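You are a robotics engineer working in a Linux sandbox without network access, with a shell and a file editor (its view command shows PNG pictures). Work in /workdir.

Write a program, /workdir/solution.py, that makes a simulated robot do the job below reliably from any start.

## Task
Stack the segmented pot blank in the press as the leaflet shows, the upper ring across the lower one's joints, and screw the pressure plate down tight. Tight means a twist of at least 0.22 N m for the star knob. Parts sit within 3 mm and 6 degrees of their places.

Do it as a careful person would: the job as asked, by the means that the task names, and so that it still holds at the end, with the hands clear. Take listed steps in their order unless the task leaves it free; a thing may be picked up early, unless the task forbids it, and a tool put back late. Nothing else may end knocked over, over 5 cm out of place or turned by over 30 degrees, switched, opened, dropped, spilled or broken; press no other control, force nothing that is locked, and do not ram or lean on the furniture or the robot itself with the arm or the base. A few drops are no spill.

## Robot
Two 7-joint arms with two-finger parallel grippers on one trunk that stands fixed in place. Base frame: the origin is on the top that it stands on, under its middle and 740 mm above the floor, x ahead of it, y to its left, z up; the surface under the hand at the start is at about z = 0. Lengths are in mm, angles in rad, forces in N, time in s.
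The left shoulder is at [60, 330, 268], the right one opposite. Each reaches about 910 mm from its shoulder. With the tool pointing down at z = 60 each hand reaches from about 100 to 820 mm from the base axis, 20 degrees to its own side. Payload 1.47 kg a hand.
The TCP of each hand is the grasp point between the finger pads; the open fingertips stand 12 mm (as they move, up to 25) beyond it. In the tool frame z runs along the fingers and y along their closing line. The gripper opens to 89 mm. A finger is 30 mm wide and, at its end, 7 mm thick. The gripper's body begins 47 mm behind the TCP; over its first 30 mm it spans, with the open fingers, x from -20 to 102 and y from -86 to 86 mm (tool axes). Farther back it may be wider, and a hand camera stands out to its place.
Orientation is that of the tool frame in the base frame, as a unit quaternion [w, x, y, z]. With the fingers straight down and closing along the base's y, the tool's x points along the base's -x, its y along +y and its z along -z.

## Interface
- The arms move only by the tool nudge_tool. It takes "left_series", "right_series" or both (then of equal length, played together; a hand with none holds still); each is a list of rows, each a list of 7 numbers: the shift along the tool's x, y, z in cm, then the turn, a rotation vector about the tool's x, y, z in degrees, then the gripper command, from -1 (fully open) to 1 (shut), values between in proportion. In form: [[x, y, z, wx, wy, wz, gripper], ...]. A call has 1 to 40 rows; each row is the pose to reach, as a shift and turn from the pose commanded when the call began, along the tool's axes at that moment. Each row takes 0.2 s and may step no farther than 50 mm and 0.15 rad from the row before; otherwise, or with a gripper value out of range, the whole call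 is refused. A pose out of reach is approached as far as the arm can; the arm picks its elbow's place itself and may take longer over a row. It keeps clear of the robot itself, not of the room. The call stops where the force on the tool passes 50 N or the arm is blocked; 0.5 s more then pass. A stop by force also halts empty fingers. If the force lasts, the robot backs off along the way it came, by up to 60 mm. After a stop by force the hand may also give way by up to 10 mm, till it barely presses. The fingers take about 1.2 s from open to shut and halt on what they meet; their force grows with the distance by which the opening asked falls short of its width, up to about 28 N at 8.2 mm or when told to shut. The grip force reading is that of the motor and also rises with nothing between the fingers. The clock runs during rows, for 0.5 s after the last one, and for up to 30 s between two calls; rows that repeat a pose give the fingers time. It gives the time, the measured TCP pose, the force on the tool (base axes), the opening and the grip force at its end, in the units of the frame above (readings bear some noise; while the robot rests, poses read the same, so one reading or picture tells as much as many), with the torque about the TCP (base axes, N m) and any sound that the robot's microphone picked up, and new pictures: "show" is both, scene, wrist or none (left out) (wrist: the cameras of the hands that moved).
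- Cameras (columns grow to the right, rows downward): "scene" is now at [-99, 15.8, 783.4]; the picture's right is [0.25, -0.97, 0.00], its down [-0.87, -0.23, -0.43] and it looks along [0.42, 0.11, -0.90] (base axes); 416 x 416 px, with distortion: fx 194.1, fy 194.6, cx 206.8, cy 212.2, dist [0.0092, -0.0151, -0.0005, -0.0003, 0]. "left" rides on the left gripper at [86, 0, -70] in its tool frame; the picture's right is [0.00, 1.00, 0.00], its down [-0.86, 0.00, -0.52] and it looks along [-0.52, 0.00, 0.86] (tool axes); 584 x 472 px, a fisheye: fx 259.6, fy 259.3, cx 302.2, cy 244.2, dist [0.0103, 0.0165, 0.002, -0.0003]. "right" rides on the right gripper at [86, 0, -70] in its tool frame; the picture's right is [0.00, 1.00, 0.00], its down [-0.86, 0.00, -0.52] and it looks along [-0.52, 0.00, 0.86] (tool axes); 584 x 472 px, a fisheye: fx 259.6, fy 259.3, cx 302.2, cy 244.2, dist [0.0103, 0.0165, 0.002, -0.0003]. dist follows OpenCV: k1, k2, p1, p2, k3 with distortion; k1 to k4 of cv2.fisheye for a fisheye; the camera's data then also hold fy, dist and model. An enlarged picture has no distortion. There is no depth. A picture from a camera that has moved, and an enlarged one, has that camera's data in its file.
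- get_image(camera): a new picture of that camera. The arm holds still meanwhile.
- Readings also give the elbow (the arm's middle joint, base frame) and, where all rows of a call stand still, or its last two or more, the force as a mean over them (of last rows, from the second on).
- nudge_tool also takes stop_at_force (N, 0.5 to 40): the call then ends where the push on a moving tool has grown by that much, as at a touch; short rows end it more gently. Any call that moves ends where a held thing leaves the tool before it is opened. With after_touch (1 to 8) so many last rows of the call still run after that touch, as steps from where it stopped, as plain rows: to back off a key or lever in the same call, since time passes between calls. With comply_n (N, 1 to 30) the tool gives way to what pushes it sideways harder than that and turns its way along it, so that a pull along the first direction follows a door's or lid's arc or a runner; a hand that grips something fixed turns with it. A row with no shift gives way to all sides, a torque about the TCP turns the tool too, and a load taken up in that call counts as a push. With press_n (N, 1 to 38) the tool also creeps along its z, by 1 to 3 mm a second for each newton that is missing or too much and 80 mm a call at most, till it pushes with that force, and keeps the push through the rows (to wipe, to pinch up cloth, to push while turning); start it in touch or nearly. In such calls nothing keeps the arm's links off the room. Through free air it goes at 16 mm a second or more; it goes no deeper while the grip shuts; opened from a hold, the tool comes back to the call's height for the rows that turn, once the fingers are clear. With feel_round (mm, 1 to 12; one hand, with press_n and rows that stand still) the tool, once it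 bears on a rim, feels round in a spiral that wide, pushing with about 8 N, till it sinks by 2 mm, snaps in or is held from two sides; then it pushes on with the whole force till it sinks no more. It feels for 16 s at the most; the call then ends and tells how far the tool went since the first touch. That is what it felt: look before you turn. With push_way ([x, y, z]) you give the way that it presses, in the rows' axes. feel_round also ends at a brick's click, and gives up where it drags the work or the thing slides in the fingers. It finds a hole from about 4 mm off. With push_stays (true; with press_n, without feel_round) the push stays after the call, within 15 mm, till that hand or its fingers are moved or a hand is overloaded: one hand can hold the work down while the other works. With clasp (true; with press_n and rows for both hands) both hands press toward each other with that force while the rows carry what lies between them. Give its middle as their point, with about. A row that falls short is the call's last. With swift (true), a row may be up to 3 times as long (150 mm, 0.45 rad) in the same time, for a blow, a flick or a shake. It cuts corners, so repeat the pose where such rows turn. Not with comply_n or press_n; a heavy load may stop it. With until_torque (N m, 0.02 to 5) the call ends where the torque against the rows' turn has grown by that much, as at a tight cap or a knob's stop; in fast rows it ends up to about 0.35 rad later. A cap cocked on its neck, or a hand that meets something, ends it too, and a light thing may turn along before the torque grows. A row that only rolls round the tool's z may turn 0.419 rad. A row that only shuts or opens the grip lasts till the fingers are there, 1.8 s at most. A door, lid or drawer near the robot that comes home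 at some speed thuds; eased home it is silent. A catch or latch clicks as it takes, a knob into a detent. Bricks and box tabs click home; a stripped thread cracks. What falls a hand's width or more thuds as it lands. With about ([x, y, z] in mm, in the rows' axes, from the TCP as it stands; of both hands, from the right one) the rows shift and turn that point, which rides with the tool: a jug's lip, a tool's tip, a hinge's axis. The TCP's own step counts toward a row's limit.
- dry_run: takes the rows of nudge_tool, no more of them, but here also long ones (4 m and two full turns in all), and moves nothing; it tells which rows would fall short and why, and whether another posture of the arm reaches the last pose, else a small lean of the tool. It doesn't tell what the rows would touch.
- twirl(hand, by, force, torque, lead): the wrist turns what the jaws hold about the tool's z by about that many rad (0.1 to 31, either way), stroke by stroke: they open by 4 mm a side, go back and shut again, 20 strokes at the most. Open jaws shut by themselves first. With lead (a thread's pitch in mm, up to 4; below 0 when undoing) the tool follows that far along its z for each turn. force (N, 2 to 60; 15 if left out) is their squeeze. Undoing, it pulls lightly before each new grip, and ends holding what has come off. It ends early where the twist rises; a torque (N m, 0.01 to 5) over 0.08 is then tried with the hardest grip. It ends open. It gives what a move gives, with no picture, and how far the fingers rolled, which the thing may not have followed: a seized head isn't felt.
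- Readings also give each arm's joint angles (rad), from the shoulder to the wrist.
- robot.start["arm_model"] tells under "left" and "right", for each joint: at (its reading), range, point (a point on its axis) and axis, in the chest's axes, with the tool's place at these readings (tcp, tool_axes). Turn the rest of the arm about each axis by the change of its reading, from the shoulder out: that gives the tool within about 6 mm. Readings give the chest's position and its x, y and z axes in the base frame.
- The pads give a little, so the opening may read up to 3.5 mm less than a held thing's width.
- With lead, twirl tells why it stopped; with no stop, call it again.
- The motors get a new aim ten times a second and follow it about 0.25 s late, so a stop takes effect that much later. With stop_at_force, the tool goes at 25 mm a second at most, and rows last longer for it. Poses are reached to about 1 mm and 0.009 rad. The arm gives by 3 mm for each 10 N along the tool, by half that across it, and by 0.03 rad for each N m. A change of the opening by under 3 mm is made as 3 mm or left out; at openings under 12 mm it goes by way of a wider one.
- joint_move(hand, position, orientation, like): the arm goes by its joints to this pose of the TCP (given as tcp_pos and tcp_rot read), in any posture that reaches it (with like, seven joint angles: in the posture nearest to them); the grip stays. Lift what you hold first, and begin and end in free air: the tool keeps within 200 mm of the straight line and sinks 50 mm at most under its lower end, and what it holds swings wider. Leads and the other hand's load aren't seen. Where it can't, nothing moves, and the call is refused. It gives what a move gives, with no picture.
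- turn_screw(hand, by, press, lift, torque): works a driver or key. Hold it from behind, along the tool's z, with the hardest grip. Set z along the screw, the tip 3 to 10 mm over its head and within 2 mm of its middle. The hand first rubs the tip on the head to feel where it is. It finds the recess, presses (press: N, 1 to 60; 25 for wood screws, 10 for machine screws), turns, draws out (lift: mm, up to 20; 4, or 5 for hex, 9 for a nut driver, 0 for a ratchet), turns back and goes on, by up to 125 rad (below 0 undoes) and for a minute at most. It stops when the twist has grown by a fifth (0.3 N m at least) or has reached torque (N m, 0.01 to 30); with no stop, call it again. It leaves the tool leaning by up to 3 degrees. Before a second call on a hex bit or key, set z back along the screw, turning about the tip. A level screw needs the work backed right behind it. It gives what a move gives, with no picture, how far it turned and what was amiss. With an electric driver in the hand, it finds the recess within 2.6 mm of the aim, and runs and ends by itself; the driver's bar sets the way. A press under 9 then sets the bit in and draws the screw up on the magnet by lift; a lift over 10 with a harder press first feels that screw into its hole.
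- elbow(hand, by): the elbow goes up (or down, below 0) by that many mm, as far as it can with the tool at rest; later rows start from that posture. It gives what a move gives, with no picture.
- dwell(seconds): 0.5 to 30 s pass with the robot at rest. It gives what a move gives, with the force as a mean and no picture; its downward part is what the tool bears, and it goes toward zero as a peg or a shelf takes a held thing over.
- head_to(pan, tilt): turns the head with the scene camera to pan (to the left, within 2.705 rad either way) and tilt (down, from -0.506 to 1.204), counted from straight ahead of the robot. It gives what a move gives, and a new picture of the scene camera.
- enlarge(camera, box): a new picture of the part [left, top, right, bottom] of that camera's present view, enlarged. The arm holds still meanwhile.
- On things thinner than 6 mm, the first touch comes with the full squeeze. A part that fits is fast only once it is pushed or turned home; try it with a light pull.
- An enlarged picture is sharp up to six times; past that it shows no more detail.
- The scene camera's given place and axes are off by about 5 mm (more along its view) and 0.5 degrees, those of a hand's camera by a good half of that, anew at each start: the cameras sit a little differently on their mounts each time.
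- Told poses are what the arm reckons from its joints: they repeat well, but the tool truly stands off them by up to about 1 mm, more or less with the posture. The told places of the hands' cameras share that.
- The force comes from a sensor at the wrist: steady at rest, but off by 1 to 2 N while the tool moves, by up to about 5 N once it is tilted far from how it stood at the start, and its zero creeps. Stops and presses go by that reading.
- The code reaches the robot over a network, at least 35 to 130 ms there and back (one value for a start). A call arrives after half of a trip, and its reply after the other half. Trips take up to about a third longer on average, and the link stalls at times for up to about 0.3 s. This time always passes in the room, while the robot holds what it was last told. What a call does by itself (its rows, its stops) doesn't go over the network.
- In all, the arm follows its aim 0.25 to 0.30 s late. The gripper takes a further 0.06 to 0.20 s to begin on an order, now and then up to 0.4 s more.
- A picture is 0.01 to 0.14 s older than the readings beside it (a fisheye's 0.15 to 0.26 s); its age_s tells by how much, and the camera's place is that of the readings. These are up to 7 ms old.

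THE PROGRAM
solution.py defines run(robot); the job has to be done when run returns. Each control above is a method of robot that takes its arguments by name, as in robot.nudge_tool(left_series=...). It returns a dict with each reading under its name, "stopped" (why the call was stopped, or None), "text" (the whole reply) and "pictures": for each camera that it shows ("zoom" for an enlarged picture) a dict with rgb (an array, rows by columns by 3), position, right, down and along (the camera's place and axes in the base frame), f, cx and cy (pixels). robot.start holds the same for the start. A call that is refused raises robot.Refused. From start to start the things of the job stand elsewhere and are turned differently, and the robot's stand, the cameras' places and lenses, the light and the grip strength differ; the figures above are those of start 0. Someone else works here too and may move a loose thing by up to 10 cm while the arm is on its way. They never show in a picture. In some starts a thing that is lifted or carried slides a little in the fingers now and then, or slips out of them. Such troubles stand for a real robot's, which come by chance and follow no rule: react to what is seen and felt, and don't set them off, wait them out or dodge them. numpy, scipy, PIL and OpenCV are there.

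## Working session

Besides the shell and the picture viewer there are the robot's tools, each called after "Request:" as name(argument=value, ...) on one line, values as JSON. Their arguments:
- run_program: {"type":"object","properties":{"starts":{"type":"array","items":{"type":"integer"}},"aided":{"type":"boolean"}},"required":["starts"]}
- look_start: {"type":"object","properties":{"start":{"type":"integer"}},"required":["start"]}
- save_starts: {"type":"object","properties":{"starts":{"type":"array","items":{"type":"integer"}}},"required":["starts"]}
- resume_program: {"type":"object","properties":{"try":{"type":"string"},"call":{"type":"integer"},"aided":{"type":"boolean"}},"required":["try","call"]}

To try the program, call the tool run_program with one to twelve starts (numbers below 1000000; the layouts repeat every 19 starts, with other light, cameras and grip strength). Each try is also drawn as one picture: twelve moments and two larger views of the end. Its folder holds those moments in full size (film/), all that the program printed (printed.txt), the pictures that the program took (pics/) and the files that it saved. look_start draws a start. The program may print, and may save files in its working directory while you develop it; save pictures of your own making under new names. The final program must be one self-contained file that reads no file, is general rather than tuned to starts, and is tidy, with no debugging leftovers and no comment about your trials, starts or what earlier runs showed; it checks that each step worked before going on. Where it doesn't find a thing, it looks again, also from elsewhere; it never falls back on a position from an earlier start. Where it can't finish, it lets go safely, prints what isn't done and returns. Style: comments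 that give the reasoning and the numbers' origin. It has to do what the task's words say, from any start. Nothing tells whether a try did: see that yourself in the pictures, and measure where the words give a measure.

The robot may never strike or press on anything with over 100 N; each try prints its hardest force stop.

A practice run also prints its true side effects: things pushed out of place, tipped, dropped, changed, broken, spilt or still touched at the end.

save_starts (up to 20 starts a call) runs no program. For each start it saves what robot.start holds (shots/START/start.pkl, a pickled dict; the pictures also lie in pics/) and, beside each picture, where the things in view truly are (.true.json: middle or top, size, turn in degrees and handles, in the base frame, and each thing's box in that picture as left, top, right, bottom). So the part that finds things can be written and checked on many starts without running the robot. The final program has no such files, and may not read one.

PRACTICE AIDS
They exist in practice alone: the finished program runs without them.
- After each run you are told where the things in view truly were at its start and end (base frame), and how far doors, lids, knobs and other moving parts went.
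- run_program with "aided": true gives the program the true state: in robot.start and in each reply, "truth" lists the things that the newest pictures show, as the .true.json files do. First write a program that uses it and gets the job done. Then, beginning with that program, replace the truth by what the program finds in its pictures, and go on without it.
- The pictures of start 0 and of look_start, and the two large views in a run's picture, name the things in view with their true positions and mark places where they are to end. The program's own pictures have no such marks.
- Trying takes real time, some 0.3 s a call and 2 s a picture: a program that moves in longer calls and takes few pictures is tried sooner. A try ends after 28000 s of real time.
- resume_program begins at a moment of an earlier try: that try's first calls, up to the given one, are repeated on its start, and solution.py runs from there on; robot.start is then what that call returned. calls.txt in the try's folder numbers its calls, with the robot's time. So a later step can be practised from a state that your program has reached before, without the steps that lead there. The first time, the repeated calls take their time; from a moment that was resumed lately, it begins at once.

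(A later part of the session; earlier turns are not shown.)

View /workdir/runs/035_start76/film.png

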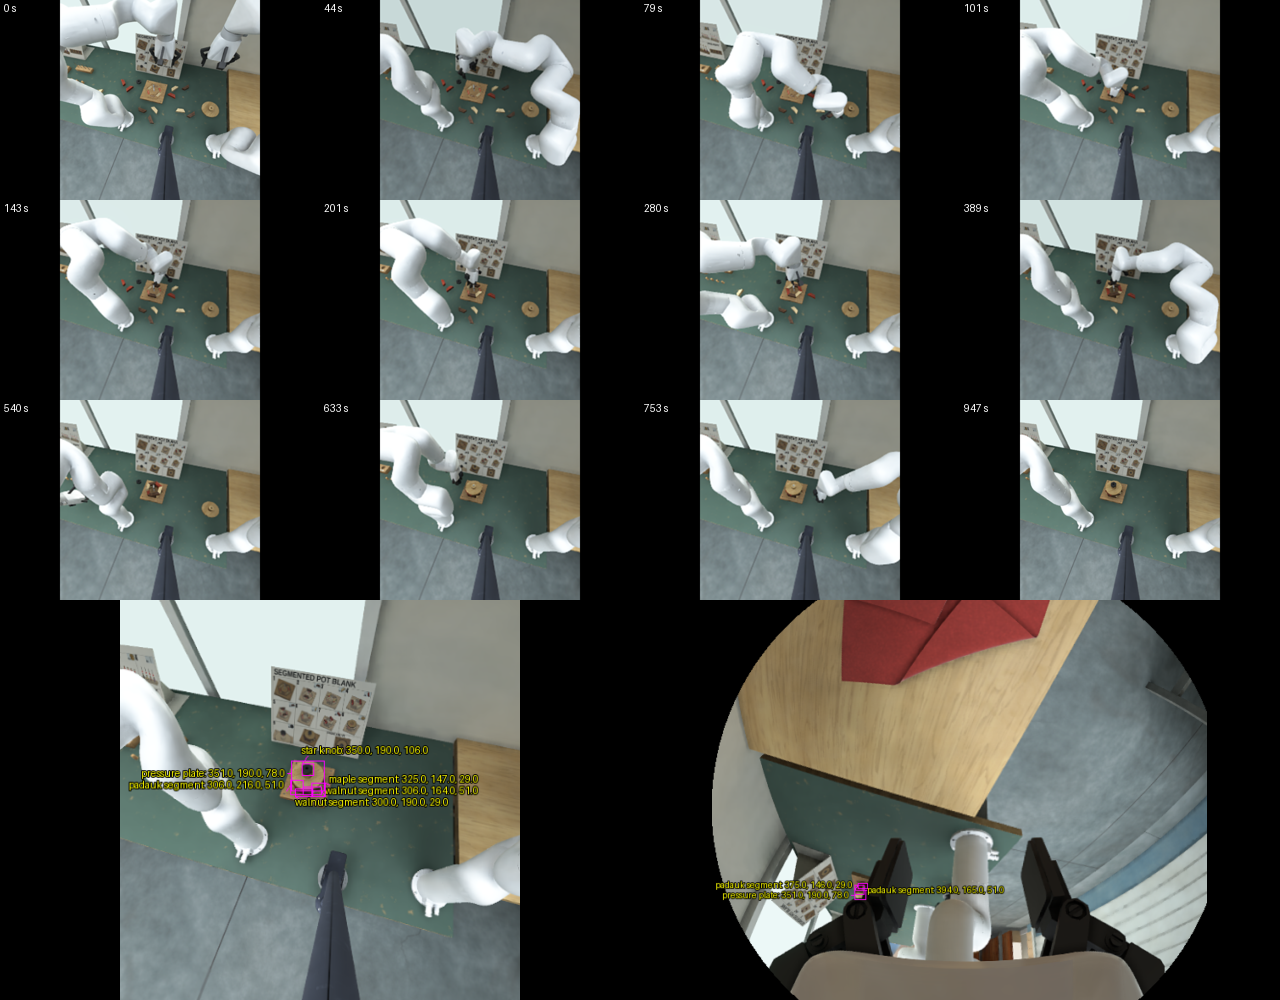

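```bash
cd /workdir && sed -n 328,760p solution.py
```

```text
def hand_solids(tcp, opening):
    """What of the hand stands in its camera's view, with 1.5 mm to spare."""
    tip = tip_length(opening) + 1.5
    inner = opening / 2 - 1.5
    finger = Prism(np.array([[inner, -60], [inner + 35, -60], [inner + 10, tip], [inner, tip]]), -16.5, 16.5, SIDEWAYS)
    body = Prism(rectangle(-20, 36, -70, 70), -130, -45)
    return [solid.moved(tcp) for solid in (finger, finger.moved(level_pose(0, 0, 0, np.pi)), body)]


class View:
    """A picture from a hand's camera, with where that camera truly was."""

    def __init__(self, picture, mount, hand):
        axes = Rotation.from_matrix(np.c_[picture["right"], picture["down"], picture["along"]]).as_matrix()
        self.lens, self.told, self.mount, self.hand = picture, pose(picture["position"], axes), mount, hand
        self.smooth = cv2.GaussianBlur(picture["rgb"].astype(np.float32), (0, 0), 1.0)
        self.roots = np.sqrt(self.smooth)       # has about the same grain in the dark as in the light

    @property
    def frame(self):
        return self.told @ self.mount

    @property
    def eye(self):
        return self.frame[:3, 3]

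    def pixels(self, points):
        return project(self.lens, self.frame, points)

    def sample(self, image, points):
        pixels = self.pixels(points).astype(np.float32)
        flat = pixels.reshape(len(pixels), -1, 2)
        values = cv2.remap(image, flat[..., 0], flat[..., 1], cv2.INTER_LINEAR, borderMode=cv2.BORDER_REPLICATE)
        return values.reshape(pixels.shape[:-1] + image.shape[2:])

    def point_at(self, pixel, z):
        """Where the line of sight through a fisheye's pixel meets that height."""
        lens = self.lens
        flat = (pixel - [lens["cx"], lens["cy"]]) / [lens["f"], lens["fy"]]
        angle = norm(flat)
        for _ in range(4):
            angle = norm(flat) / np.polyval([*lens["dist"][::-1], 1], min(angle, 1.5) ** 2)
        ray = self.frame[:3, :3] @ np.r_[unit(flat) * np.sin(angle), np.cos(angle)]
        return self.eye + ray * (z - self.eye[2]) / min(ray[2], -1e-3)

    def shows(self, points, solids=()):
        pixels, size = self.pixels(points), self.smooth.shape[1::-1]
        shown = ((pixels > 3) & (pixels < np.subtract(size, 4))).all(1)
        shown &= unit(points - self.eye) @ self.frame[:3, 2] > np.cos(FIELD_OF_VIEW)
        for solid in [*self.hand, *solids]:
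            shown &= ~solid.hides(self.eye, points, BEVEL + 0.1)
        return shown

    @cached_property
    def colours(self):
        """The picture as ratios to the bench, which is the least red of all that is lit."""
        red, green, blue = np.moveaxis(np.log(self.smooth + 4), 2, 0)
        logs = np.dstack([red - green, blue - green, green])
        lit = logs[green > np.log(30)]
        return logs - np.median(lit[lit[:, 0] < np.percentile(lit[:, 0], 6) + 0.1], axis=0)

    def cover(self, solids, margin):
        """A mask of the pixels that the solids take up, widened by that many pixels."""
        mask = np.zeros(self.smooth.shape[:2], np.uint8)
        for solid in solids:
            corners = solid.corners()
            between = np.linspace(corners, np.roll(corners, 1, axis=0), 8).reshape(-1, 3)   # lines bend in a fisheye
            if (unit(between - self.eye) @ self.frame[:3, 2]).min() > -0.3:
                hull = cv2.convexHull(np.round(self.pixels(between)).astype(np.int32))
                cv2.fillConvexPoly(mask, hull, 1)
                cv2.polylines(mask, [hull], True, 1, 2 * margin + 1)
        return mask > 0

    def edges_in_sight(self, shape, frame, solids):
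        return shape.edges[self.shows(apply(frame, shape.edges[:, :3]), [*shape.at(frame), *solids])]

    def contrasts(self, edges, frames):
        """For each of many frames of a shape, the step in colour across each of these edges."""
        points = apply_each(frames, edges[:, :3])
        sights, directions = points - self.eye, edges[:, 3:] @ np.swapaxes(frames[:, :3, :3], 1, 2)
        half = unit(np.cross(sights, directions)) * norm(sights)[..., None] / self.lens["f"]
        return norm(self.sample(self.roots, points + half) - self.sample(self.roots, points - half))

    def edge_planes(self, points, directions, reach):
        """Looks for an edge within reach across each point; gives its plane of sight and contrast."""
        across = unit(np.cross(points - self.eye, directions))
        pixel = norm(points - self.eye) / self.lens["f"]            # in mm, at each point
        reach = np.maximum(reach, 2 * pixel)
        steps = np.linspace(-1, 1, 2 * int(np.clip((reach / pixel).max() * 1.5, 4, 30)) + 1)
        offsets = reach[:, None] * steps
        line = points[:, None] + offsets[..., None] * across[:, None]
        half = (across * pixel[:, None])[:, None]
        jumps = sum(self.sample(self.roots, place + half) - self.sample(self.roots, place - half)
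                    for place in (line + 0.8 * i * directions[:, None] for i in (-1, 0, 1))) / 3
        jumps = norm(jumps)
        best = np.clip((jumps * np.exp(-0.5 * steps ** 2)).argmax(1), 1, len(steps) - 2)
        rows = np.arange(len(points))
        before, peak, after = (jumps[rows, best + i] for i in (-1, 0, 1))
        between = np.clip(0.5 * (before - after) / np.minimum(before - 2 * peak + after, -1e-6), -1, 1)
        found = points + (offsets[rows, best] + between * reach * (steps[1] - steps[0]))[:, None] * across
        return unit(np.cross(found - self.eye, directions)), np.where(peak >= np.maximum(before, after), peak, 0.0)


def fit_edges(views, shape, guess, spreads, reaches, solids=(), mount_spreads=(1e-6,) * 6):
    """Moves a shape until its edges lie on those in the pictures.

    The spreads tell how far the guess may be off, along and about its own axes; with those of the
    mount, the camera's seat on the hand is fitted too. The edges are looked for within each of the
    reaches in turn. Gives the frame, and the share of the edges in sight that were found in place.
    """
    frame, moved, share = guess, np.zeros(12), 0.0
    stiffness = np.diag(1 / np.r_[spreads, mount_spreads] ** 2)
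    for reach in reaches:
        sights, in_sight = [], 0
        for view in views:
            edges = view.edges_in_sight(shape, frame, solids)
            in_sight += len(edges)
            if len(edges):
                normals, contrast = view.edge_planes(apply(frame, edges[:, :3]), edges[:, 3:] @ frame[:3, :3].T, reach)
                clear = contrast > 0.2          # a few times the grain
                sights.append((view, edges[clear, :3], normals[clear] @ view.frame[:3, :3]))
        if sum(len(points) for _, points, _ in sights) < 12:
            return frame, 0.0
        for _ in range(5):
            errors, rates = [], []
            for view, points, normals in sights:
                to_camera = inverse(view.frame) @ frame
                seen, own_normals = apply(to_camera, points), normals @ to_camera[:3, :3]
                errors.append((seen * normals).sum(1))
                rates.append(np.c_[own_normals, np.cross(points, own_normals), -normals, np.cross(normals, seen)])
            errors, rates = np.concatenate(errors), np.vstack(rates)
            # Wrong edges count less and less; neighbouring points err alike, hence the 1 mm each.
            weighed = rates.T / (1 + (errors / (0.3 * reach)) ** 2)
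            step = -np.linalg.solve(weighed @ rates + stiffness, weighed @ errors + stiffness @ moved)
            moved += step
            frame = frame @ pose(step[:3], turn(step[3:6]))
            for view in views:
                view.mount = view.mount @ pose(step[6:9], turn(step[9:]))
        share = (np.abs(errors) < 0.8).sum() / in_sight
    return frame, share


def edge_scorer(views, shape, guess, solids):
    """A function that rates frames near the guess by the contrast along their edges; None if too few show."""
    sights = [(view, view.edges_in_sight(shape, guess, solids)) for view in views]
    sights = [(view, edges) for view, edges in sights if len(edges)]
    if sum(len(edges) for _, edges in sights) < 12:
        return None
    return lambda frames: np.sqrt(np.hstack([view.contrasts(edges, frames) for view, edges in sights])).mean(1)


def locate(views, shape, guess, spreads, solids=()):
    """Finds a shape within three spreads of a guess; gives its frame and how clearly it shows.

    Among other wood an edge is easily taken for its neighbour, so whole frames are compared, 1.2 mm
    apart at a segment's end. The clarity is how many times more contrast the best one's edges have
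    than the usual one's: about 1.2 by chance, 2 for a thing among other wood, 3 on the bench.
    """
    counts = (3 * np.array(spreads) / SEARCH_STEPS).astype(int)
    moves = np.array(list(product(*(range(-count, count + 1) for count in counts)))) * SEARCH_STEPS
    frames, by_edges = guess @ poses(moves), edge_scorer(views, shape, guess, solids)
    if by_edges is None:
        return guess, 0.0
    scores = by_edges(frames)
    scores /= np.median(scores)
    best = np.argmax(scores - 0.03 * ((moves / spreads) ** 2).sum(1))
    return fit_edges(views, shape, frames[best], np.minimum(spreads, SEARCH_STEPS), (2, 1.5), solids)[0], scores[best]


def centred_lengthwise(views, frame, solids):
    """A segment's frame, moved along it to midway between the two ends of its own colour.

    At an open joint the strongest edge is the brighter wood's, which draws a dark segment's fit towards it.
    """
    steps, across, ends = np.arange(-5, 5, 0.25), np.linspace(-8, 8, 9)[:, None], []
    for end in (-1, 1):
        along = end * (np.interp(across, TRAPEZOID[1:3, 1], TRAPEZOID[1:3, 0]) + steps)
        points, found = apply(frame, np.dstack(np.broadcast_arrays(along, across, SEG_HEIGHT))), []
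        for view in views:
            shown = view.shows(points.reshape(-1, 3), solids).reshape(along.shape).all(1)
            if shown.sum() > 2:
                colours = view.sample(view.roots, points[shown]).mean(0)
                change = np.maximum.accumulate(norm(colours - colours[:4].mean(0)))
                found.append(np.interp(0.9, change, steps))         # a third of the step from walnut to padauk
        ends.append(np.median(found) if found else np.inf)
    # The eased edges and the blur take about 1 mm off each end; another length shows that one was mistaken.
    return frame @ pose(((ends[1] - ends[0]) / 2, 0, 0)) if -4.5 < sum(ends) < 0 else frame


def blobs(mask):
    """The outlines, in pixels, of the mask's patches that are about convex."""
    mask = cv2.morphologyEx(mask.astype(np.uint8), cv2.MORPH_OPEN, np.ones((3, 3), np.uint8))
    for contour in cv2.findContours(mask, cv2.RETR_EXTERNAL, cv2.CHAIN_APPROX_SIMPLE)[0]:
        if cv2.contourArea(contour) > max(40, 0.7 * cv2.contourArea(cv2.convexHull(contour))):
            yield contour[:, 0].astype(float)


def match_outline(view, outline, shape, floor=0.0):
    """The frame at which a shape best makes that outline, and the misfit in mm.

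    Two convex outlines are compared by how far they reach in each direction. A shift and an even
    swelling, which blur makes, are taken out of the difference; the rest is the misfit.
    """
    ways = circle(1.0, 24)
    basis = np.c_[ways, np.ones(len(ways))]
    spans = (outline @ ways.T).max(0) + 0.5
    centre = np.linalg.lstsq(basis, spans, rcond=None)[0][:2]
    half_height = shape.solids[0].top / 2
    middle = view.point_at(centre, floor + half_height)
    pixel = norm(middle - view.eye) / view.lens["f"]
    corners = np.vstack([solid.corners() for solid in shape.solids if solid.top < ROD_TOP])
    frames = np.array([level_pose(*middle[:2], floor, yaw) @ rest
                       for rest in shape.rests for yaw in np.arange(0, shape.period, np.radians(3))])
    differences = spans - (view.pixels(apply_each(frames, corners)) @ ways.T).max(1)
    fits = differences @ np.linalg.pinv(basis).T
    fits[:, 2] = np.clip(fits[:, 2], -0.5, 1.5)
    misfits = np.sqrt(((differences - fits @ basis.T) ** 2).mean(1)) * pixel
    misfits *= np.where(frames[:, 2, 2] > 0.9, 1.0, 1.3)        # lying flat is much the likeliest
    best = misfits.argmin()
    return shifted(frames[best], view.point_at(centre + fits[best, :2], middle[2]) - middle), misfits[best]


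def is_wood(colours):
    red, blue, _ = np.moveaxis(colours, -1, 0)
    return (red > 0.2) & (blue < 0.4 * red - 0.08)      # warm: white and grey things have more blue


def is_bench(colours):
    return np.abs(colours[..., 0]) < 0.1


def colour_name(colour, names):
    return min(names, key=lambda name: norm((colour - COLOURS[name]) * COLOUR_WEIGHTS))


def top_colour(view, part, solids=()):
    """The colour where the middle of a part's upper face should be; None if that is out of sight."""
    x, y = np.meshgrid(np.linspace(-16, 16, 9), (-5, 0, 5))
    points = part.middle + np.outer(x, part.frame[:3, 0]) + np.outer(y, np.cross(UP, part.frame[:3, 0]))
    points += part.shape.middle
    points = points[view.shows(points, solids)]
    return np.median(view.sample(view.colours, points), axis=0) if len(points) > 8 else None


def find_parts(view, hidden):
    """The loose parts that a whole fisheye picture shows on the bench, outside the hidden solids."""
    red, blue, green = np.moveaxis(view.colours, 2, 0)
    free = ~view.cover(hidden, 1)
    wood, bright = is_wood(view.colours), green > 0.2
    grey = red + blue + 0.25 * np.clip(-green, 0, 0.6) > 0.2
    # Parts that touch make one patch, so each colour is tried by itself as well. Glare bleaches
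    # maple and lightens the knob, so wider masks follow the narrow ones.
    tries = [(wood, PLATE), (wood & bright, PLATE), (wood, SEGMENT), (wood & (red > 0.6), SEGMENT),
             (wood & (red < 0.6) & ~bright, SEGMENT), (wood & bright, SEGMENT), (red > 0.15, SEGMENT),
             (grey & ~wood & (green < -0.05), KNOB), (grey & ~wood & (green < 0.4), KNOB)]
    parts = []
    for mask, shape in tries:
        for outline in blobs(mask & free):
            frame, misfit = match_outline(view, outline, shape)
            pixel = norm(frame[:3, 3] - view.eye) / view.lens["f"]
            corners = shape.solids[0].moved(frame).corners()
            coarse = pixel > 3 or unit(view.eye - frame[:3, 3])[2] < 0.35       # far off, or seen at under 20 degrees
            if coarse or misfit > 1.3 + 0.7 * pixel or view.shows(corners).mean() < 0.75:
                continue
            name = "plate" if shape is PLATE else "knob"
            if shape is SEGMENT:
                colour = top_colour(view, Part(WOODS[0], frame))
                name = None if colour is None or colour[1] > 0.05 else colour_name(colour, WOODS)     # not white
            part = Part(name, frame, misfit + pixel)
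            if name and not any(part.overlaps(other) for other in parts):
                parts.append(part)
    return parts


def colour_votes(views, name, alike, solids, points):
    """How far the pictures agree that each point lies in a part of this name, from -2 to 1.

    What the known things that look alike account for, or the solids hide, counts neither way. Shade
    is deep between things, so brightness counts little.
    """
    shades = {key: colour + np.outer((0, 0.5, 1) if key in WOODS else 0, SHADE) for key, colour in COLOURS.items()}
    shades["board"] = [BOARD_COLOUR]
    own = np.vstack([shades.pop(key) for key in LOOKS_LIKE.get(name, [name])])
    others = np.vstack([*shades.values(), BENCH_COLOUR, PAPER_COLOUR])
    votes = []
    for view in views:
        to_own, to_others = (np.min([norm((view.colours - colour) * [1, 1, 0.15]) for colour in colours], axis=0)
                             for colours in (own, others))
        lead = np.clip((to_others - to_own) / 0.05, -1, 1).astype(np.float32)
        votes.append(view.sample(np.where(view.cover(alike, 2), np.minimum(lead, 0), lead), points))
    votes = np.array(votes)
    near = gaussian_filter(votes.max(0), 3) > -0.97         # elsewhere the costly tests would change nothing
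    votes[:, near] *= [view.shows(points[near], solids) for view in views]
    votes[:, near] -= np.min([solid.distance(points[near]) for solid in solids], axis=0) < -1
    return votes.mean(0)


def anneal(rate, frames, shape, steps, random, tilts=True):
    """Scatters copies of the frames by each step in turn, and keeps those that rate best, the best first."""
    for step in steps:
        moves = poses(random.normal(size=(1000, 6)) * step * SEARCH_STEPS * [1, 1, 1, 2 * tilts, tilts, 1])
        frames = frames[random.integers(len(frames), size=1000)] @ pose(shape.middle) @ moves @ pose(-shape.middle)
        frames = frames[np.argsort(-rate(frames))[:25]]
    return frames


def find_stray(views, name, alike, solids, centre, reach):
    """A part that lies anyhow within reach of the centre, from pictures of several sides; or None.

    Its bulk has to fill the room where the pictures agree on its colour, its edges to lie on edges,
    and it has to rest on something. The two ratings add up to 2 or more for a part, to 1.4 for
    walnut that lies on walnut, and to under 1 for shadows and labels.
    """
    shape, random, cell = shape_of(name), np.random.default_rng(0), 3.0
    grid = np.moveaxis(np.mgrid[-reach:reach:cell, -reach:reach:cell, :ROD_TOP + 5:cell], 0, -1) + centre
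    votes = colour_votes(views, name, alike, solids, grid)
    seeds = grid.reshape(-1, 3)[np.argsort(-gaussian_filter(votes, 2.5, mode="constant", cval=-1).ravel())[:600]]
    bulk = shape.middle + np.vstack([share * (shape.edges[::step, :3] - shape.middle)
                                     for share, step in ((0.92, 2), (0.5, 6))])

    def by_colour(frames):
        cells = (apply_each(frames, bulk) - grid[0, 0, 0]) / cell
        return map_coordinates(votes, np.moveaxis(cells, 2, 0), order=1, cval=-2).mean(1)

    def by_all(frames):
        # Pictures from above tell height least well, but things come to rest low.
        return by_colour(frames) + by_edges(frames) - 0.01 * (frames[:, 2, 3] + frames[:, 2, :3] @ shape.middle)

    found, bearers = [], [solid for solid in solids if solid.corners()[:, 2].max() <= ROD_TOP]      # not the leaflet
    # Colour tells little of how the knob is tilted, so some tries begin level, either way up.
    for tilts, roll in [(False, 0), (False, np.pi)] * 2 + [(True, 0)] * 10:
        frames = poses(np.c_[random.choice(seeds, 1000), random.normal(size=(1000, 3)) * [2 * tilts, 2 * tilts, 2]])
        frames = frames @ pose(axes=turn([roll, 0, 0])) @ pose(-shape.middle)
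        frames = anneal(by_colour, frames, shape, (1, 4, 3, 2.5, 2), random, tilts)
        for steps in ((2.5, 2, 1.5), (1.2, 0.8, 0.5, 0.3)):
            by_edges = edge_scorer(views, shape, frames[0], solids) or (lambda frames: np.zeros(len(frames)))
            frames = anneal(by_all, frames, shape, steps, random)
        colour, edges, total = (rate(frames[:1])[0] for rate in (by_colour, by_edges, by_all))
        outline = apply(frames[0], shape.edges[:, :3])
        gap = abs(min(outline[:, 2].min(), *(solid.distance(outline).min() for solid in bearers)))
        hub_down = shape is PLATE and frames[0][2, 2] < 0       # has much the same edges, but a disc falls flat
        if colour > 0 and colour + edges > 1.2 and gap < 5 and not hub_down:
            found.append((total - 0.02 * gap, Part(name, frames[0], studied=True)))
    if not found:
        return None
    part = max(found, key=lambda entry: entry[0])[1]
    if shape is SEGMENT and part.frame[2, 2] < 0:           # its two faces are alike
        part.frame = turned_about(part.middle, np.pi * part.frame[:3, 1], part.frame)
    if not part.stray:
        part.frame = level_pose(*part.middle[:2], 0, azimuth(part.frame[:3, 0]))
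    return part


def find_pattern(views, region, z, is_thing, regions, yaws):
    """Where on a level plane a thing meets the bench as a pattern says, and how well (up to 1).

    The pattern is a function of x and y in the thing's frame that gives the region that has to
    show the thing and the region that has to show the bench.
    """
    cell = 3.0
    xs, ys = np.arange(*region[:2], cell), np.arange(*region[2:], cell)
    points = np.dstack([*np.meshgrid(xs, ys), np.full((len(ys), len(xs)), z)])
    votes = np.zeros(points.shape[:2])
    for view in views:
        colours = view.sample(view.colours, points)
        near = unit(view.eye - points)[..., 2] > 0.5        # flat sights are coarse and often blocked
        votes += (1.0 * is_thing(colours) - is_bench(colours)) * near * view.shows(
            points.reshape(-1, 3)).reshape(votes.shape)
    x, y = np.meshgrid(np.arange(-45, 46) * cell, np.arange(-85, 86) * cell)
    found = []
    for yaw in np.radians(yaws):
        thing, bench = regions(x * np.cos(yaw) + y * np.sin(yaw), y * np.cos(yaw) - x * np.sin(yaw))
        kernel = (1.0 * thing - bench) / (thing.sum() + bench.sum())
        scores = cv2.filter2D(np.clip(votes, -1, 1), -1, kernel, borderType=cv2.BORDER_CONSTANT)
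        found.append((level_pose(*points.reshape(-1, 3)[scores.argmax(), :2], 0, yaw), scores.max()))
    return max(found, key=lambda entry: entry[1])


def find_press(views):
    """The press's frame: the board by its outline, then its quarter turn by the labels' colours."""
    def rim(x, y):
        out = np.maximum(np.abs(x), np.abs(y)) - BOARD_HALF
        return (out < 0) & (out > -15), (out > 0) & (out < 15)

    frame, score = find_pattern(views, (50, 700, -750, 750), BOARD_TOP, is_wood, rim, np.arange(-45, 45, 3))
    if score < 0.4:
        return None
    corners = PRESS.solids[0].moved(frame).corners()
    view = max(views, key=lambda view: view.shows(corners).mean() - norm(view.eye - frame[:3, 3]) / 1000)
    frame = fit_edges([view], PRESS, frame, LEVEL_SPREADS, (8, 5))[0]
    spots = np.array([[apply(level_pose(0, 0, BOARD_TOP, i * np.pi / 3), (RING_RADIUS + x, y, 0))
                       for x in (-4, 4) for y in (-12, -4, 4, 12)] for i in range(6)])
    turns = [frame @ level_pose(0, 0, 0, quarter * np.pi / 2) for quarter in range(4)]
    misfits = [norm((np.median(view.sample(view.colours, apply(turned, spots)), axis=1)
                     - [COLOURS[wood] for wood in WOODS * 2]) * COLOUR_WEIGHTS).mean() for turned in turns]
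    return turns[np.argmin(misfits)] if min(misfits) < 0.25 else None


def find_leaflet(views, press):
    """The leaflet's frame, by the line behind the press where the green bench turns into paper."""
    def is_paper(colours):
        return (colours > (0.1, -0.04, 0.0)).all(-1)

    def foot(x, y):
        margin = (x > 0) & (x < 8)          # the blank strip under the drawings
        beside = np.abs(y) - LEAFLET_HALF
        return margin & (beside < 0), (x < 0) & (x > -8) & (beside < 0) | margin & (beside > 0) & (beside < 40)

    x, y = press[:2, 3]
    frame, score = find_pattern(views, (x + 90, x + 340, y - 450, y + 450), 0, is_paper, foot, np.arange(-10, 11))
    return frame if score > 0.5 else None


def find_wall(views, leaflet):
    """The x up to which there is no wall: as far back as the leaflet stands or the bench shows."""
    x, y = np.meshgrid(np.arange(0, 300, 3.0) + LEAFLET_DEPTH, np.arange(-600, 600, 10.0))
    points = leaflet[:3, 3] + np.c_[x.ravel(), y.ravel(), np.zeros(x.size)]
    bench = np.any([is_bench(view.sample(view.colours, points)) & view.shows(points) for view in views], axis=0)
    return leaflet[0, 3] + x[0, np.argmin(bench.reshape(x.shape).sum(0) > 15)]      # 15 points are 150 mm


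# ------------------------------------------------------------------------------------------------
# The arm's kinematics and its bulk
# ------------------------------------------------------------------------------------------------
# Balls that cover the links, read off pictures of the arm: the link's number, the middle (from the
# shoulder, with all joints at zero and the arm upright) and the radius. The left arm is the
# mirror image.
LINK_BALLS = np.array([
    (0, 0, 0, -262, 62), (0, -65, 0, -240, 35), (0, 0, 0, -215, 48), (0, 0, 0, -175, 48),
    (0, 0, 0, -135, 48), (0, 0, 0, -95, 48), (0, 0, 0, -55, 48),
    (1, 0, 0, 0, 50), (1, 0, 45, 0, 48),
    (2, 0, 92, 0, 46), (2, 0, 88, 55, 44), (2, 0, 68, 110, 48), (2, 0, 15, 150, 52),
    (3, 0, 0, 205, 45), (3, 20, 0, 255, 48), (3, 52, -10, 293, 48),
```

```bash
cd /workdir && grep -n "^# Moving an arm\|^class \|^def run" solution.py; sed -n '/^# Planning/,$p' solution.py | head -5; cat src/50_plan.py src/60_bench.py | grep -v '^ *debug('
```

```text
36:class Trouble(Exception):
40:class Slipped(Trouble):
46:class Unreachable(Trouble):
141:class Prism:
198:class Shape:
251:class Part:
337:class View:
792:class Kinematics:
884:# Moving an arm
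902:class Arm:
1160:class Place:
1194:class Grip:
1316:class Pick:
1356:class Rig:
1544:class Job(Rig):
1997:def run(robot):
# ------------------------------------------------------------------------------------------------
# Places and grips
# ------------------------------------------------------------------------------------------------
HOVER = 60.0        # the hand looks at a part from this far above its grip, and carries it as high
CLEAR = 20.0        # this far above the grip, the fingertips are clear of the part

# Over the lower ring the hand's knuckle and body would meet the rod, so the hand leans along the
# segment, towards the camera: the body is thin on the other side. 16 degrees leave some 5 mm.
LEAN = np.radians(16)
# A segment on its side tips back from 45 degrees on; at 57 the hand's knuckle would touch the bench.
TIP_BACK = np.radians(53)
# The ring's joints are half a millimetre wide, but a segment is a wedge: this much farther out it has
# 3 mm on either side. So it goes down out there, to just above what bears it, and then moves in.
STAND_OFF = 5.0
GRIP_DEPTH = 8.0    # of the fingertips on a segment; a leaning pad's lower corner goes 4 mm deeper


class Place:
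    """Where a part belongs, in the press's frame, and the leans that the hand may have there."""

    def __init__(self, name, title, frame, leans):
        self.name, self.title, self.frame, self.leans = name, title, frame, leans
        self.outward = unit(frame[:3, 3] * [1, 1, 0])

    @property
    def ring(self):
        return LOWER_RING if self in LOWER_RING else UPPER_RING

    def miss(self, press, frame):
        """How far a segment at this frame is off, as a share of the 3 mm and 6 degrees allowed."""
        off = inverse(press @ self.frame) @ frame
        return max(norm(off[:2, 3] - [0, norm(self.frame[:2, 3]) - RING_RADIUS]) / 3,
                   abs(azimuth(off[:3, 0])) / np.radians(6))


def ring_places(upper):
    # The lower ring's channel sets its radius. The upper ring lies free, so it gets 0.5 mm more,
    # which opens each joint by as much and keeps a segment from nudging its neighbours.
    radius, leans = (RING_RADIUS + 0.5, (0.0, LEAN, -LEAN)) if upper else (RING_RADIUS, (LEAN,))
    return [Place(wood, f"{('first', 'second')[half]} {wood} segment of the {'upper' if upper else 'lower'} ring",
                  level_pose(0, 0, 0, number * np.pi / 3 + half * np.pi + upper * UPPER_TURN)
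                  @ level_pose(radius, 0, BOARD_TOP + upper * SEG_HEIGHT, np.pi / 2), leans)
            for number, wood in enumerate(WOODS) for half in (0, 1)]


LOWER_RING, UPPER_RING = ring_places(False), ring_places(True)
PLATE_PLACE = Place("plate", "pressure plate", pose(UP * (BOARD_TOP + 2 * SEG_HEIGHT)), (0.0, LEAN, -LEAN))
KNOB_PLACE = Place("knob", "star knob", shifted(PLATE_PLACE.frame, UP * HUB_TOP), (0.0,))
PLACES = [*LOWER_RING, *UPPER_RING, PLATE_PLACE, KNOB_PLACE]


class Grip:
    """A hold from above: the tool's frame in the part's own, and the width between the pads.

    The side where the camera stands counts from the part's x; along shifts the pads that way. At
    a depth of 0 the shut fingers only stand on the part.
    """

    def __init__(self, part, side, lean, along=0.0, depth=GRIP_DEPTH):
        self.tag, self.lean, part = (side, lean, along, depth), lean, part.levelled()
        self.weakness = abs(lean) + 0.03 * abs(along) + 0.4 * (GRIP_DEPTH - depth)
        if depth == 0:
            self.width, depth = 0.0, -15 * np.sin(abs(lean))        # on the lower corners of the 30 mm wide pads
        elif part.shape is not SEGMENT:
            # The pads have to reach past an overturned knob's boss, yet keep their corners off the bench.
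            self.width = 2 * HUB_RADIUS if part.shape is PLATE else KNOB_WIDTH
            depth = 18 - 6 * abs(lean) if part.overturned else 13.0
        else:
            self.width = SEG_LENGTH if abs(np.sin(side)) > 0.5 else SEG_WIDTH if part.flat else SEG_HEIGHT
            # A leaning pad overhangs on one side. Set back by half of that, it takes up the least
            # room between the neighbours in the ring.
            along -= (depth + 15 * np.sin(abs(lean))) * np.tan(lean) / 2 if abs(lean) <= LEAN else 0.0
        side += azimuth(part.frame[:3, 0])
        axes = tool_axes(side, lean)
        tip = np.r_[part.middle[:2], part.heights().max() - depth] + along * heading(side)
        self.frame = inverse(part.frame) @ pose(tip - tip_length(self.width) * axes[:, 2], axes)


def plain_grips(part, leans):
    """Grips on the middle of two opposite faces; on a round part that is aslant, the first closes level."""
    sides = (0, np.pi) if part.shape is SEGMENT else part.stray * azimuth(part.frame[2]) + np.arange(6) * np.pi / 3
    return [Grip(part, side, lean) for side in sides for lean in leans]


def awkward_grips(part):
    """Groups of grips, the best first, that will at least get a part out of a tight spot."""
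    if part.shape is not SEGMENT:
        yield plain_grips(part, (0.0, LEAN, -LEAN, 0.5, -0.5))
        return

    def by_the_sides(degrees, alongs, depths):
        return [Grip(part, *way) for way in product((0, np.pi), np.radians(degrees), alongs, depths)]

    def by_the_ends(degrees, outs):
        return [Grip(part, side, lean, -np.sin(side) * out)         # the two sharp ends lie on the long side
                for side, lean, out in product((np.pi / 2, -np.pi / 2), np.radians(degrees), outs) if part.flat]

    if not part.flat:
        yield by_the_sides([0], [0], [6])       # leaves room under the lower finger when it is tipped back
    # Beside an arm's foot the hand has to lean away from it, along the segment or across it.
    yield (by_the_sides((0, 16, 30, -30, 45, -45), (0, -15, 15), [GRIP_DEPTH])
           + by_the_ends([0], (6, 18)) + by_the_ends((16, 30, -30, -45), (6, 12)))
    # Shallow grips keep the pads above the board or a ring, and the hand above the rod.
    yield by_the_sides((0, 15, -15, 30, -30), np.arange(-24, 25, 3), (5, 2.8))


def pressing_grips(part):
    """Groups of ways to stand the shut fingers on a part's top, the best first."""
    for lean in np.radians((0, 30, -30, 45, -45)):
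        yield [Grip(part, side, lean, 0.0, 0.0) for side in np.arange(8) * np.pi / 4]


def on_bench(part, axes, x, y):
    """The part with these axes, its middle over that spot and its lowest point on the bench."""
    there = Part(part.name, pose(axes=axes))
    there.frame = pose((x - there.middle[0], y - there.middle[1], -there.heights().min()), axes)
    return there


def pad_gap(tool, opening, solids):
    """The least gap between the two pads, which the balls cover too coarsely, and the solids."""
    heights = np.arange(0, 43, 6)
    points = np.array([(x, side * (opening / 2 + share * thick), tip_length(opening) - height)
                       for height, thick in zip(heights, np.interp(heights, (10, 42), (7, 15)))
                       for x in np.linspace(-15, 15, 7) for side in (-1, 1) for share in (0, 1)])
    points = apply(tool, points)
    return min([points[:, 2].min()] + [solid.distance(points).min() for solid in solids])


def hand_gap(tool, opening, solid):
    balls = hand_balls(opening)
    return (solid.distance(apply(tool, balls[:, :3])) - balls[:, 3]).min()


def widest_opening(width, tools, solids, rod):
    """An opening at which the hand gets round a part by way of these poses and misses all else, or None."""
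    for spare, gap in ((17, 4), (11, 2), (6, 1)):
        # At the knuckles, which pass closest to the rod, the balls stand 5 mm proud of the hand.
        if all(pad_gap(tool, opening, [*solids, rod]) > gap and hand_gap(tool, opening, rod) > -5
               for tool in tools for opening in (width + spare, width)):
            return width + spare
    return None


def way_down(part, grip):
    """The tool's poses on its way to a part: where it looks, with the fingertips just clear, at the grip."""
    tool = part.frame @ grip.frame
    above = shifted(tool, CLEAR * part.up)
    return shifted(above, (HOVER - CLEAR) * UP), above, tool


def load_balls(part, grip):
    """Balls, in the tool frame, that cover a part held by this grip."""
    if part.shape is PLATE:
        balls = np.c_[at_height(circle(50, 12), PLATE_THICK / 2), np.full(12, 19)]
    elif part.shape is KNOB:
        balls = np.array([[0, 0, KNOB_HEIGHT / 2, 24]])
    else:
        balls = np.array([[x, 0, SEG_HEIGHT / 2, 17] for x in (-24, 0, 24)])
    return np.c_[apply(inverse(grip), balls[:, :3]), balls[:, 3]]


def way_in(place, press, spin=0.0):
    """Frames of a part on its way: where the arm's long move ends, close above its place, in it."""
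    seat = press @ place.frame @ level_pose(0, 0, 0, spin)
    outward = press[:3, :3] @ place.outward
    if place.name in WOODS:
        # From outside, as the knuckle can't pass over the rod; then 8 mm above the ring's top.
        return shifted(seat, 45 * outward + 55 * UP), shifted(seat, STAND_OFF * outward + (SEG_HEIGHT + 8) * UP), seat
    above = ROD_TOP - seat[2, 3]
    return shifted(seat, (above + 45) * UP), shifted(seat, (above + 8) * UP), seat


class Pick:
    """One way to take a part: the arm, the grip, the opening and the postures above the part."""

    def __init__(self, rig, arm, part, grip):
        self.arm, self.part, self.grip, self.tag = arm, part, grip, (arm.hand, *grip.tag)
        axes = part.levelled().frame[:3, :3]
        self.rest = turn_z(-azimuth(axes[:, 0])) @ axes         # which way up it lay
        tools, solids, rod = way_down(part, grip), rig.solids(without=part, rod=False), PRESS.at(rig.press)[1]
        self.opening = None if self.tag in part.failed else widest_opening(grip.width, tools[1:], solids, rod)
        self.postures = self.opening and arm.postures_for(tools[::2], self.opening, solids, False)
        self.cost = np.inf
        if self.postures:
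            # Room for the pads is worth something, and so is not having to change arms.
            self.cost = self.postures[0][0] + 0.15 * (17 + grip.width - self.opening) + 0.5 * arm.parked
# ------------------------------------------------------------------------------------------------
# Knowing what lies where
# ------------------------------------------------------------------------------------------------
KIT_REACH = 620.0       # the kit lies round its press; farther off stand the things of other jobs


def all_behind(x, top=1500.0, sides=(-1500.0, 1500.0)):
    return Prism(rectangle(x, 1500, *sides), 0, top)


# Until they are found: things as tall as the rod may stand anywhere, a leaflet on the bench's far
# half, and the wall no farther off than the survey needs it to be.
UNKNOWN_BENCH = [all_behind(-100, ROD_TOP), all_behind(400, LEAFLET_TOP), all_behind(640)]

# What has the knob's colour: the floor behind the bench's near edge, the mast's foot, the arms' feet.
GREY_THINGS = [Prism(rectangle(-1500, -60, -1500, 1500), 0, 120), Prism(rectangle(-150, 65, -65, 65), 0, 120),
               *(Prism(circle(68, 12), 0, 200, pose((60, y, 0))) for y in (-330, 330))]

# Places for a hand's camera to look from, on its own side. It looks down and a little ahead, which
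# shows some 700 mm of bench each way. The further ones show what the arms' bases and the press hide.
SURVEY = [(270, 130, 440), (270, 480, 440)]
FURTHER_SURVEY = [(200, 0, 400), (230, 600, 400), (340, 300, 420), (330, -60, 420)]


class Rig:
    """The robot, and what it knows of the bench."""

    def __init__(self, robot):
        self.robot = robot
        self.arms = {hand: Arm(self, hand) for hand in HANDS}
        self.press = self.leaflet = self.wall = None
        self.loose = []         # the parts on the bench
        self.placed = {}        # the parts in the press, by their places
        self.dismissed = []     # what passed for a part from afar but not at close hand, since the last pick
        self.fell = {}          # by name, the frame from which such a part last slipped
        self.span = None        # the stretch of bench, in y, that is known to hold only the kit

    def call(self, name, **arguments):
        reply = getattr(self.robot, name)(**arguments)
        for arm in self.arms.values():
            arm.read(reply)
        return reply

    def solids(self, without=None, rod=True):
        if self.leaflet is None:
            return UNKNOWN_BENCH
        solids = [LEAFLET.moved(self.leaflet), *PRESS.at(self.press)[:1 + rod], all_behind(self.wall)]
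        for sides in ((-1500, self.span[0]), (self.span[1], 1500)):     # the kits of other jobs, with their leaflets
            solids += [all_behind(100, ROD_TOP, sides), all_behind(self.leaflet[0, 3], LEAFLET_TOP, sides)]
        return solids + [solid for part in [*self.loose, *self.placed.values()] if part is not without
                         for solid in part.solids()]

    def room_at(self, spots, without=None):
        """How far each spot is from other things, and from the nearer arm's foot."""
        return (np.min([solid.distance(spots) for solid in self.solids(without)], axis=0),
                np.min([norm((spots - arm.kinematics.shoulder)[..., :2]) for arm in self.arms.values()], axis=0))

    def look_from(self, arm, place):
        """A wide picture from above; place counts y towards the arm's own side."""
        arm.set_opening(FULL_OPENING)
        arm.travel_to(camera_at(np.multiply(place, (1, np.sign(arm.kinematics.shoulder[1]), 1)), np.pi, -0.3))
        return arm.look()

    def survey(self):
        views = {arm: [arm.view(self.robot.start["pictures"][arm.hand])] for arm in self.arms.values()}
        press = leaflet = None
        for places in (SURVEY, FURTHER_SURVEY):
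            for arm in self.arms.values():
                views[arm] += [self.look_from(arm, place) for place in places]
            seen = [view for own in views.values() for view in own]
            press = find_press(seen)
            leaflet = None if press is None else find_leaflet(seen, press)
            if leaflet is not None:
                break
        else:
            raise Trouble("the press and its leaflet are not to be found")
        self.press, self.leaflet, self.wall = press, leaflet, find_wall(seen, leaflet)
        self.span = press[1, 3] + np.array([-400.0, 400.0])
        for arm in sorted(self.arms.values(), key=lambda arm: arm.parked):
            self.calibrate(arm)
            for view in views[arm]:
                view.mount = arm.mount
        if all(arm.press is None for arm in self.arms.values()):
            raise Trouble("neither camera can measure the press")
        better = find_leaflet(seen, self.press)
        self.leaflet = leaflet if better is None else better
        for view in seen:
            self.take_in(view)

    def close_views(self, arm, centre, half=BOARD_HALF + 15):
        """Enlarged pictures of a square of bench from three sides, as far as the arm gets there."""
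        corners = Prism(rectangle(-half, half, -half, half), 0, BOARD_TOP, pose(centre, self.press[:3, :3])).corners()
        views = []
        for side in azimuth(centre - arm.kinematics.shoulder) + np.array([-2.0, 0.0, 2.0]):
            with suppress(Unreachable):
                arm.travel_to(camera_at(centre + 125 * heading(side) + 275 * UP, side, 0.0))
                views.append(arm.look(corners))
        return views

    def views_round(self, centre, **options):
        """An arm that has at least two close views of that spot, and those views."""
        for arm in sorted(self.arms.values(), key=lambda arm: arm.parked):
            views = [] if arm.press is None else self.close_views(arm, centre, **options)
            if len(views) > 1:
                return arm, views
        raise Unreachable("neither camera gets a close look")

    def calibrate(self, arm):
        """Finds how the camera sits on the hand, and the press, from several sides of the press.

        The camera's errors turn with the hand while the press stays, which tells them apart. An
        arm that is too far off to manage that can still fetch parts nearer.
        """
        views = self.close_views(arm, self.press[:3, 3])
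        if len(views) > 1:
            # The mount is told to be off by about 3 mm and 0.3 degrees. A true fit finds four fifths
            # of the edges, one that suits only one of the pictures about half.
            press, share = fit_edges(views, PRESS, self.press, LEVEL_SPREADS, (18, 14, 10, 8, 6, 4, 3, 2, 1.5),
                                     mount_spreads=(3, 3, 3, 0.006, 0.006, 0.006))
            if share > 0.67:
                self.press, arm.press, arm.mount = press, press, views[0].mount

    def press_in(self, arm, views, held=()):
        """The press as these pictures show it. What the arm or the camera are off by in this very
        posture, they are off by for the press and the parts alike."""
        press, share = fit_edges(views, PRESS, arm.press, (1, 1, 1e-3, 1e-5, 1e-5, 0.003), (2.5, 1.5),
                                 [solid for part in (*held, *self.placed.values()) for solid in part.solids()])
        return press if share > 0.5 else arm.press

    def measure(self, views, part, spread):
        """A part's frame and clarity, if it lies in the plane that it is thought to."""
        upright = np.abs(part.up @ part.frame[:3, :3]) > 0.9        # which of its own axes points up
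        spreads = np.r_[np.where(upright, 1e-3, spread), np.where(upright & (part.shape is not PLATE), 0.07, 1e-5)]
        return locate(views, part.shape, part.frame, spreads, self.solids(without=part))

    def take_in(self, view):
        """Brings the list of loose parts up to date with a wide picture."""
        for part in list(self.loose):
            part.doubt += 0.2           # someone may have moved it since
            colour = top_colour(view, part, self.solids(without=part)[:3])
            if colour is not None and norm(part.middle - view.eye) < 550 and abs(colour[0]) < 0.06:
                self.loose.remove(part)         # bare bench
        for seen in find_parts(view, [*PRESS.at(self.press), LEAFLET.moved(self.leaflet)]):
            twins = [part for part in self.loose if part.overlaps(seen)]
            outside = norm(seen.middle - self.press[:3, 3]) > KIT_REACH or seen.middle[0] > self.wall - 25
            dismissed = any(part.name == seen.name and part.overlaps(seen) for part in self.dismissed)
            # A piece of the plate's rim can pass for a segment, and a stray for a part that lies level.
            if outside or dismissed or any(twin.doubt < seen.doubt or twin.studied
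                                           or twin.shape is PLATE and seen.shape is not PLATE for twin in twins):
                continue
            known = next((twin for twin in twins if twin.name == seen.name), seen)
            if norm(known.middle - seen.middle) > 8:
                known.failed.clear()
            known.frame, known.doubt = seen.frame, seen.doubt
            self.loose = [part for part in self.loose if part not in twins] + [known]
            # A hand at a part reaches 130 mm beyond it.
            self.span = np.array([min(self.span[0], seen.middle[1] - 130), max(self.span[1], seen.middle[1] + 130)])

    def dismiss(self, part):
        self.loose.remove(part)
        self.dismissed.append(part)

    def lying(self, name):
        return [part for part in self.loose if part.name == name]

    def to_do(self):
        return [place for place in PLACES if place not in self.placed]

    def uncovered(self):
        """The filled places of the ring that lies on top."""
        ring = UPPER_RING if any(place in self.placed for place in UPPER_RING) else LOWER_RING
        return [place for place in ring if place in self.placed and PLATE_PLACE not in self.placed]

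    def short_of(self, name):
        return len(self.lying(name)) < sum(place.name == name for place in self.to_do())

    def hunt(self, name, spot, reach=110):
        """Looks closely round a spot for a part that lies anyhow, and again round one at the pictures' rim."""
        centre, names = spot * [1, 1, 0], LOOKS_LIKE.get(name, [name])
        alike = [solid for part in (*self.loose, *self.placed.values()) if part.name in names
                 for solid in part.solids()] + PRESS.at(self.press) * ("board" in names)
        with suppress(Unreachable):
            views = self.views_round(centre, half=reach - 20)[1]
            stray = find_stray(views, name, alike, self.solids() + GREY_THINGS, centre, reach)
            if stray and reach > 110 and norm(stray.solids()[0].corners() - centre).max() > reach - 20:
                self.hunt(name, stray.middle)
            elif stray:
                self.loose.append(stray)

    def search(self, name):
        """Looks for a part that is not accounted for: all over the bench, then closely where it may have fallen."""
        for place in SURVEY + FURTHER_SURVEY:
            for arm in sorted(self.arms.values(), key=lambda arm: arm.parked):
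                with suppress(Unreachable):
                    self.take_in(self.look_from(arm, place))
                if not self.short_of(name):
                    return
        for frame in (self.press, self.fell.get(name)):
            if frame is not None and self.short_of(name):
                self.hunt(name, frame[:3, 3], 180)
```

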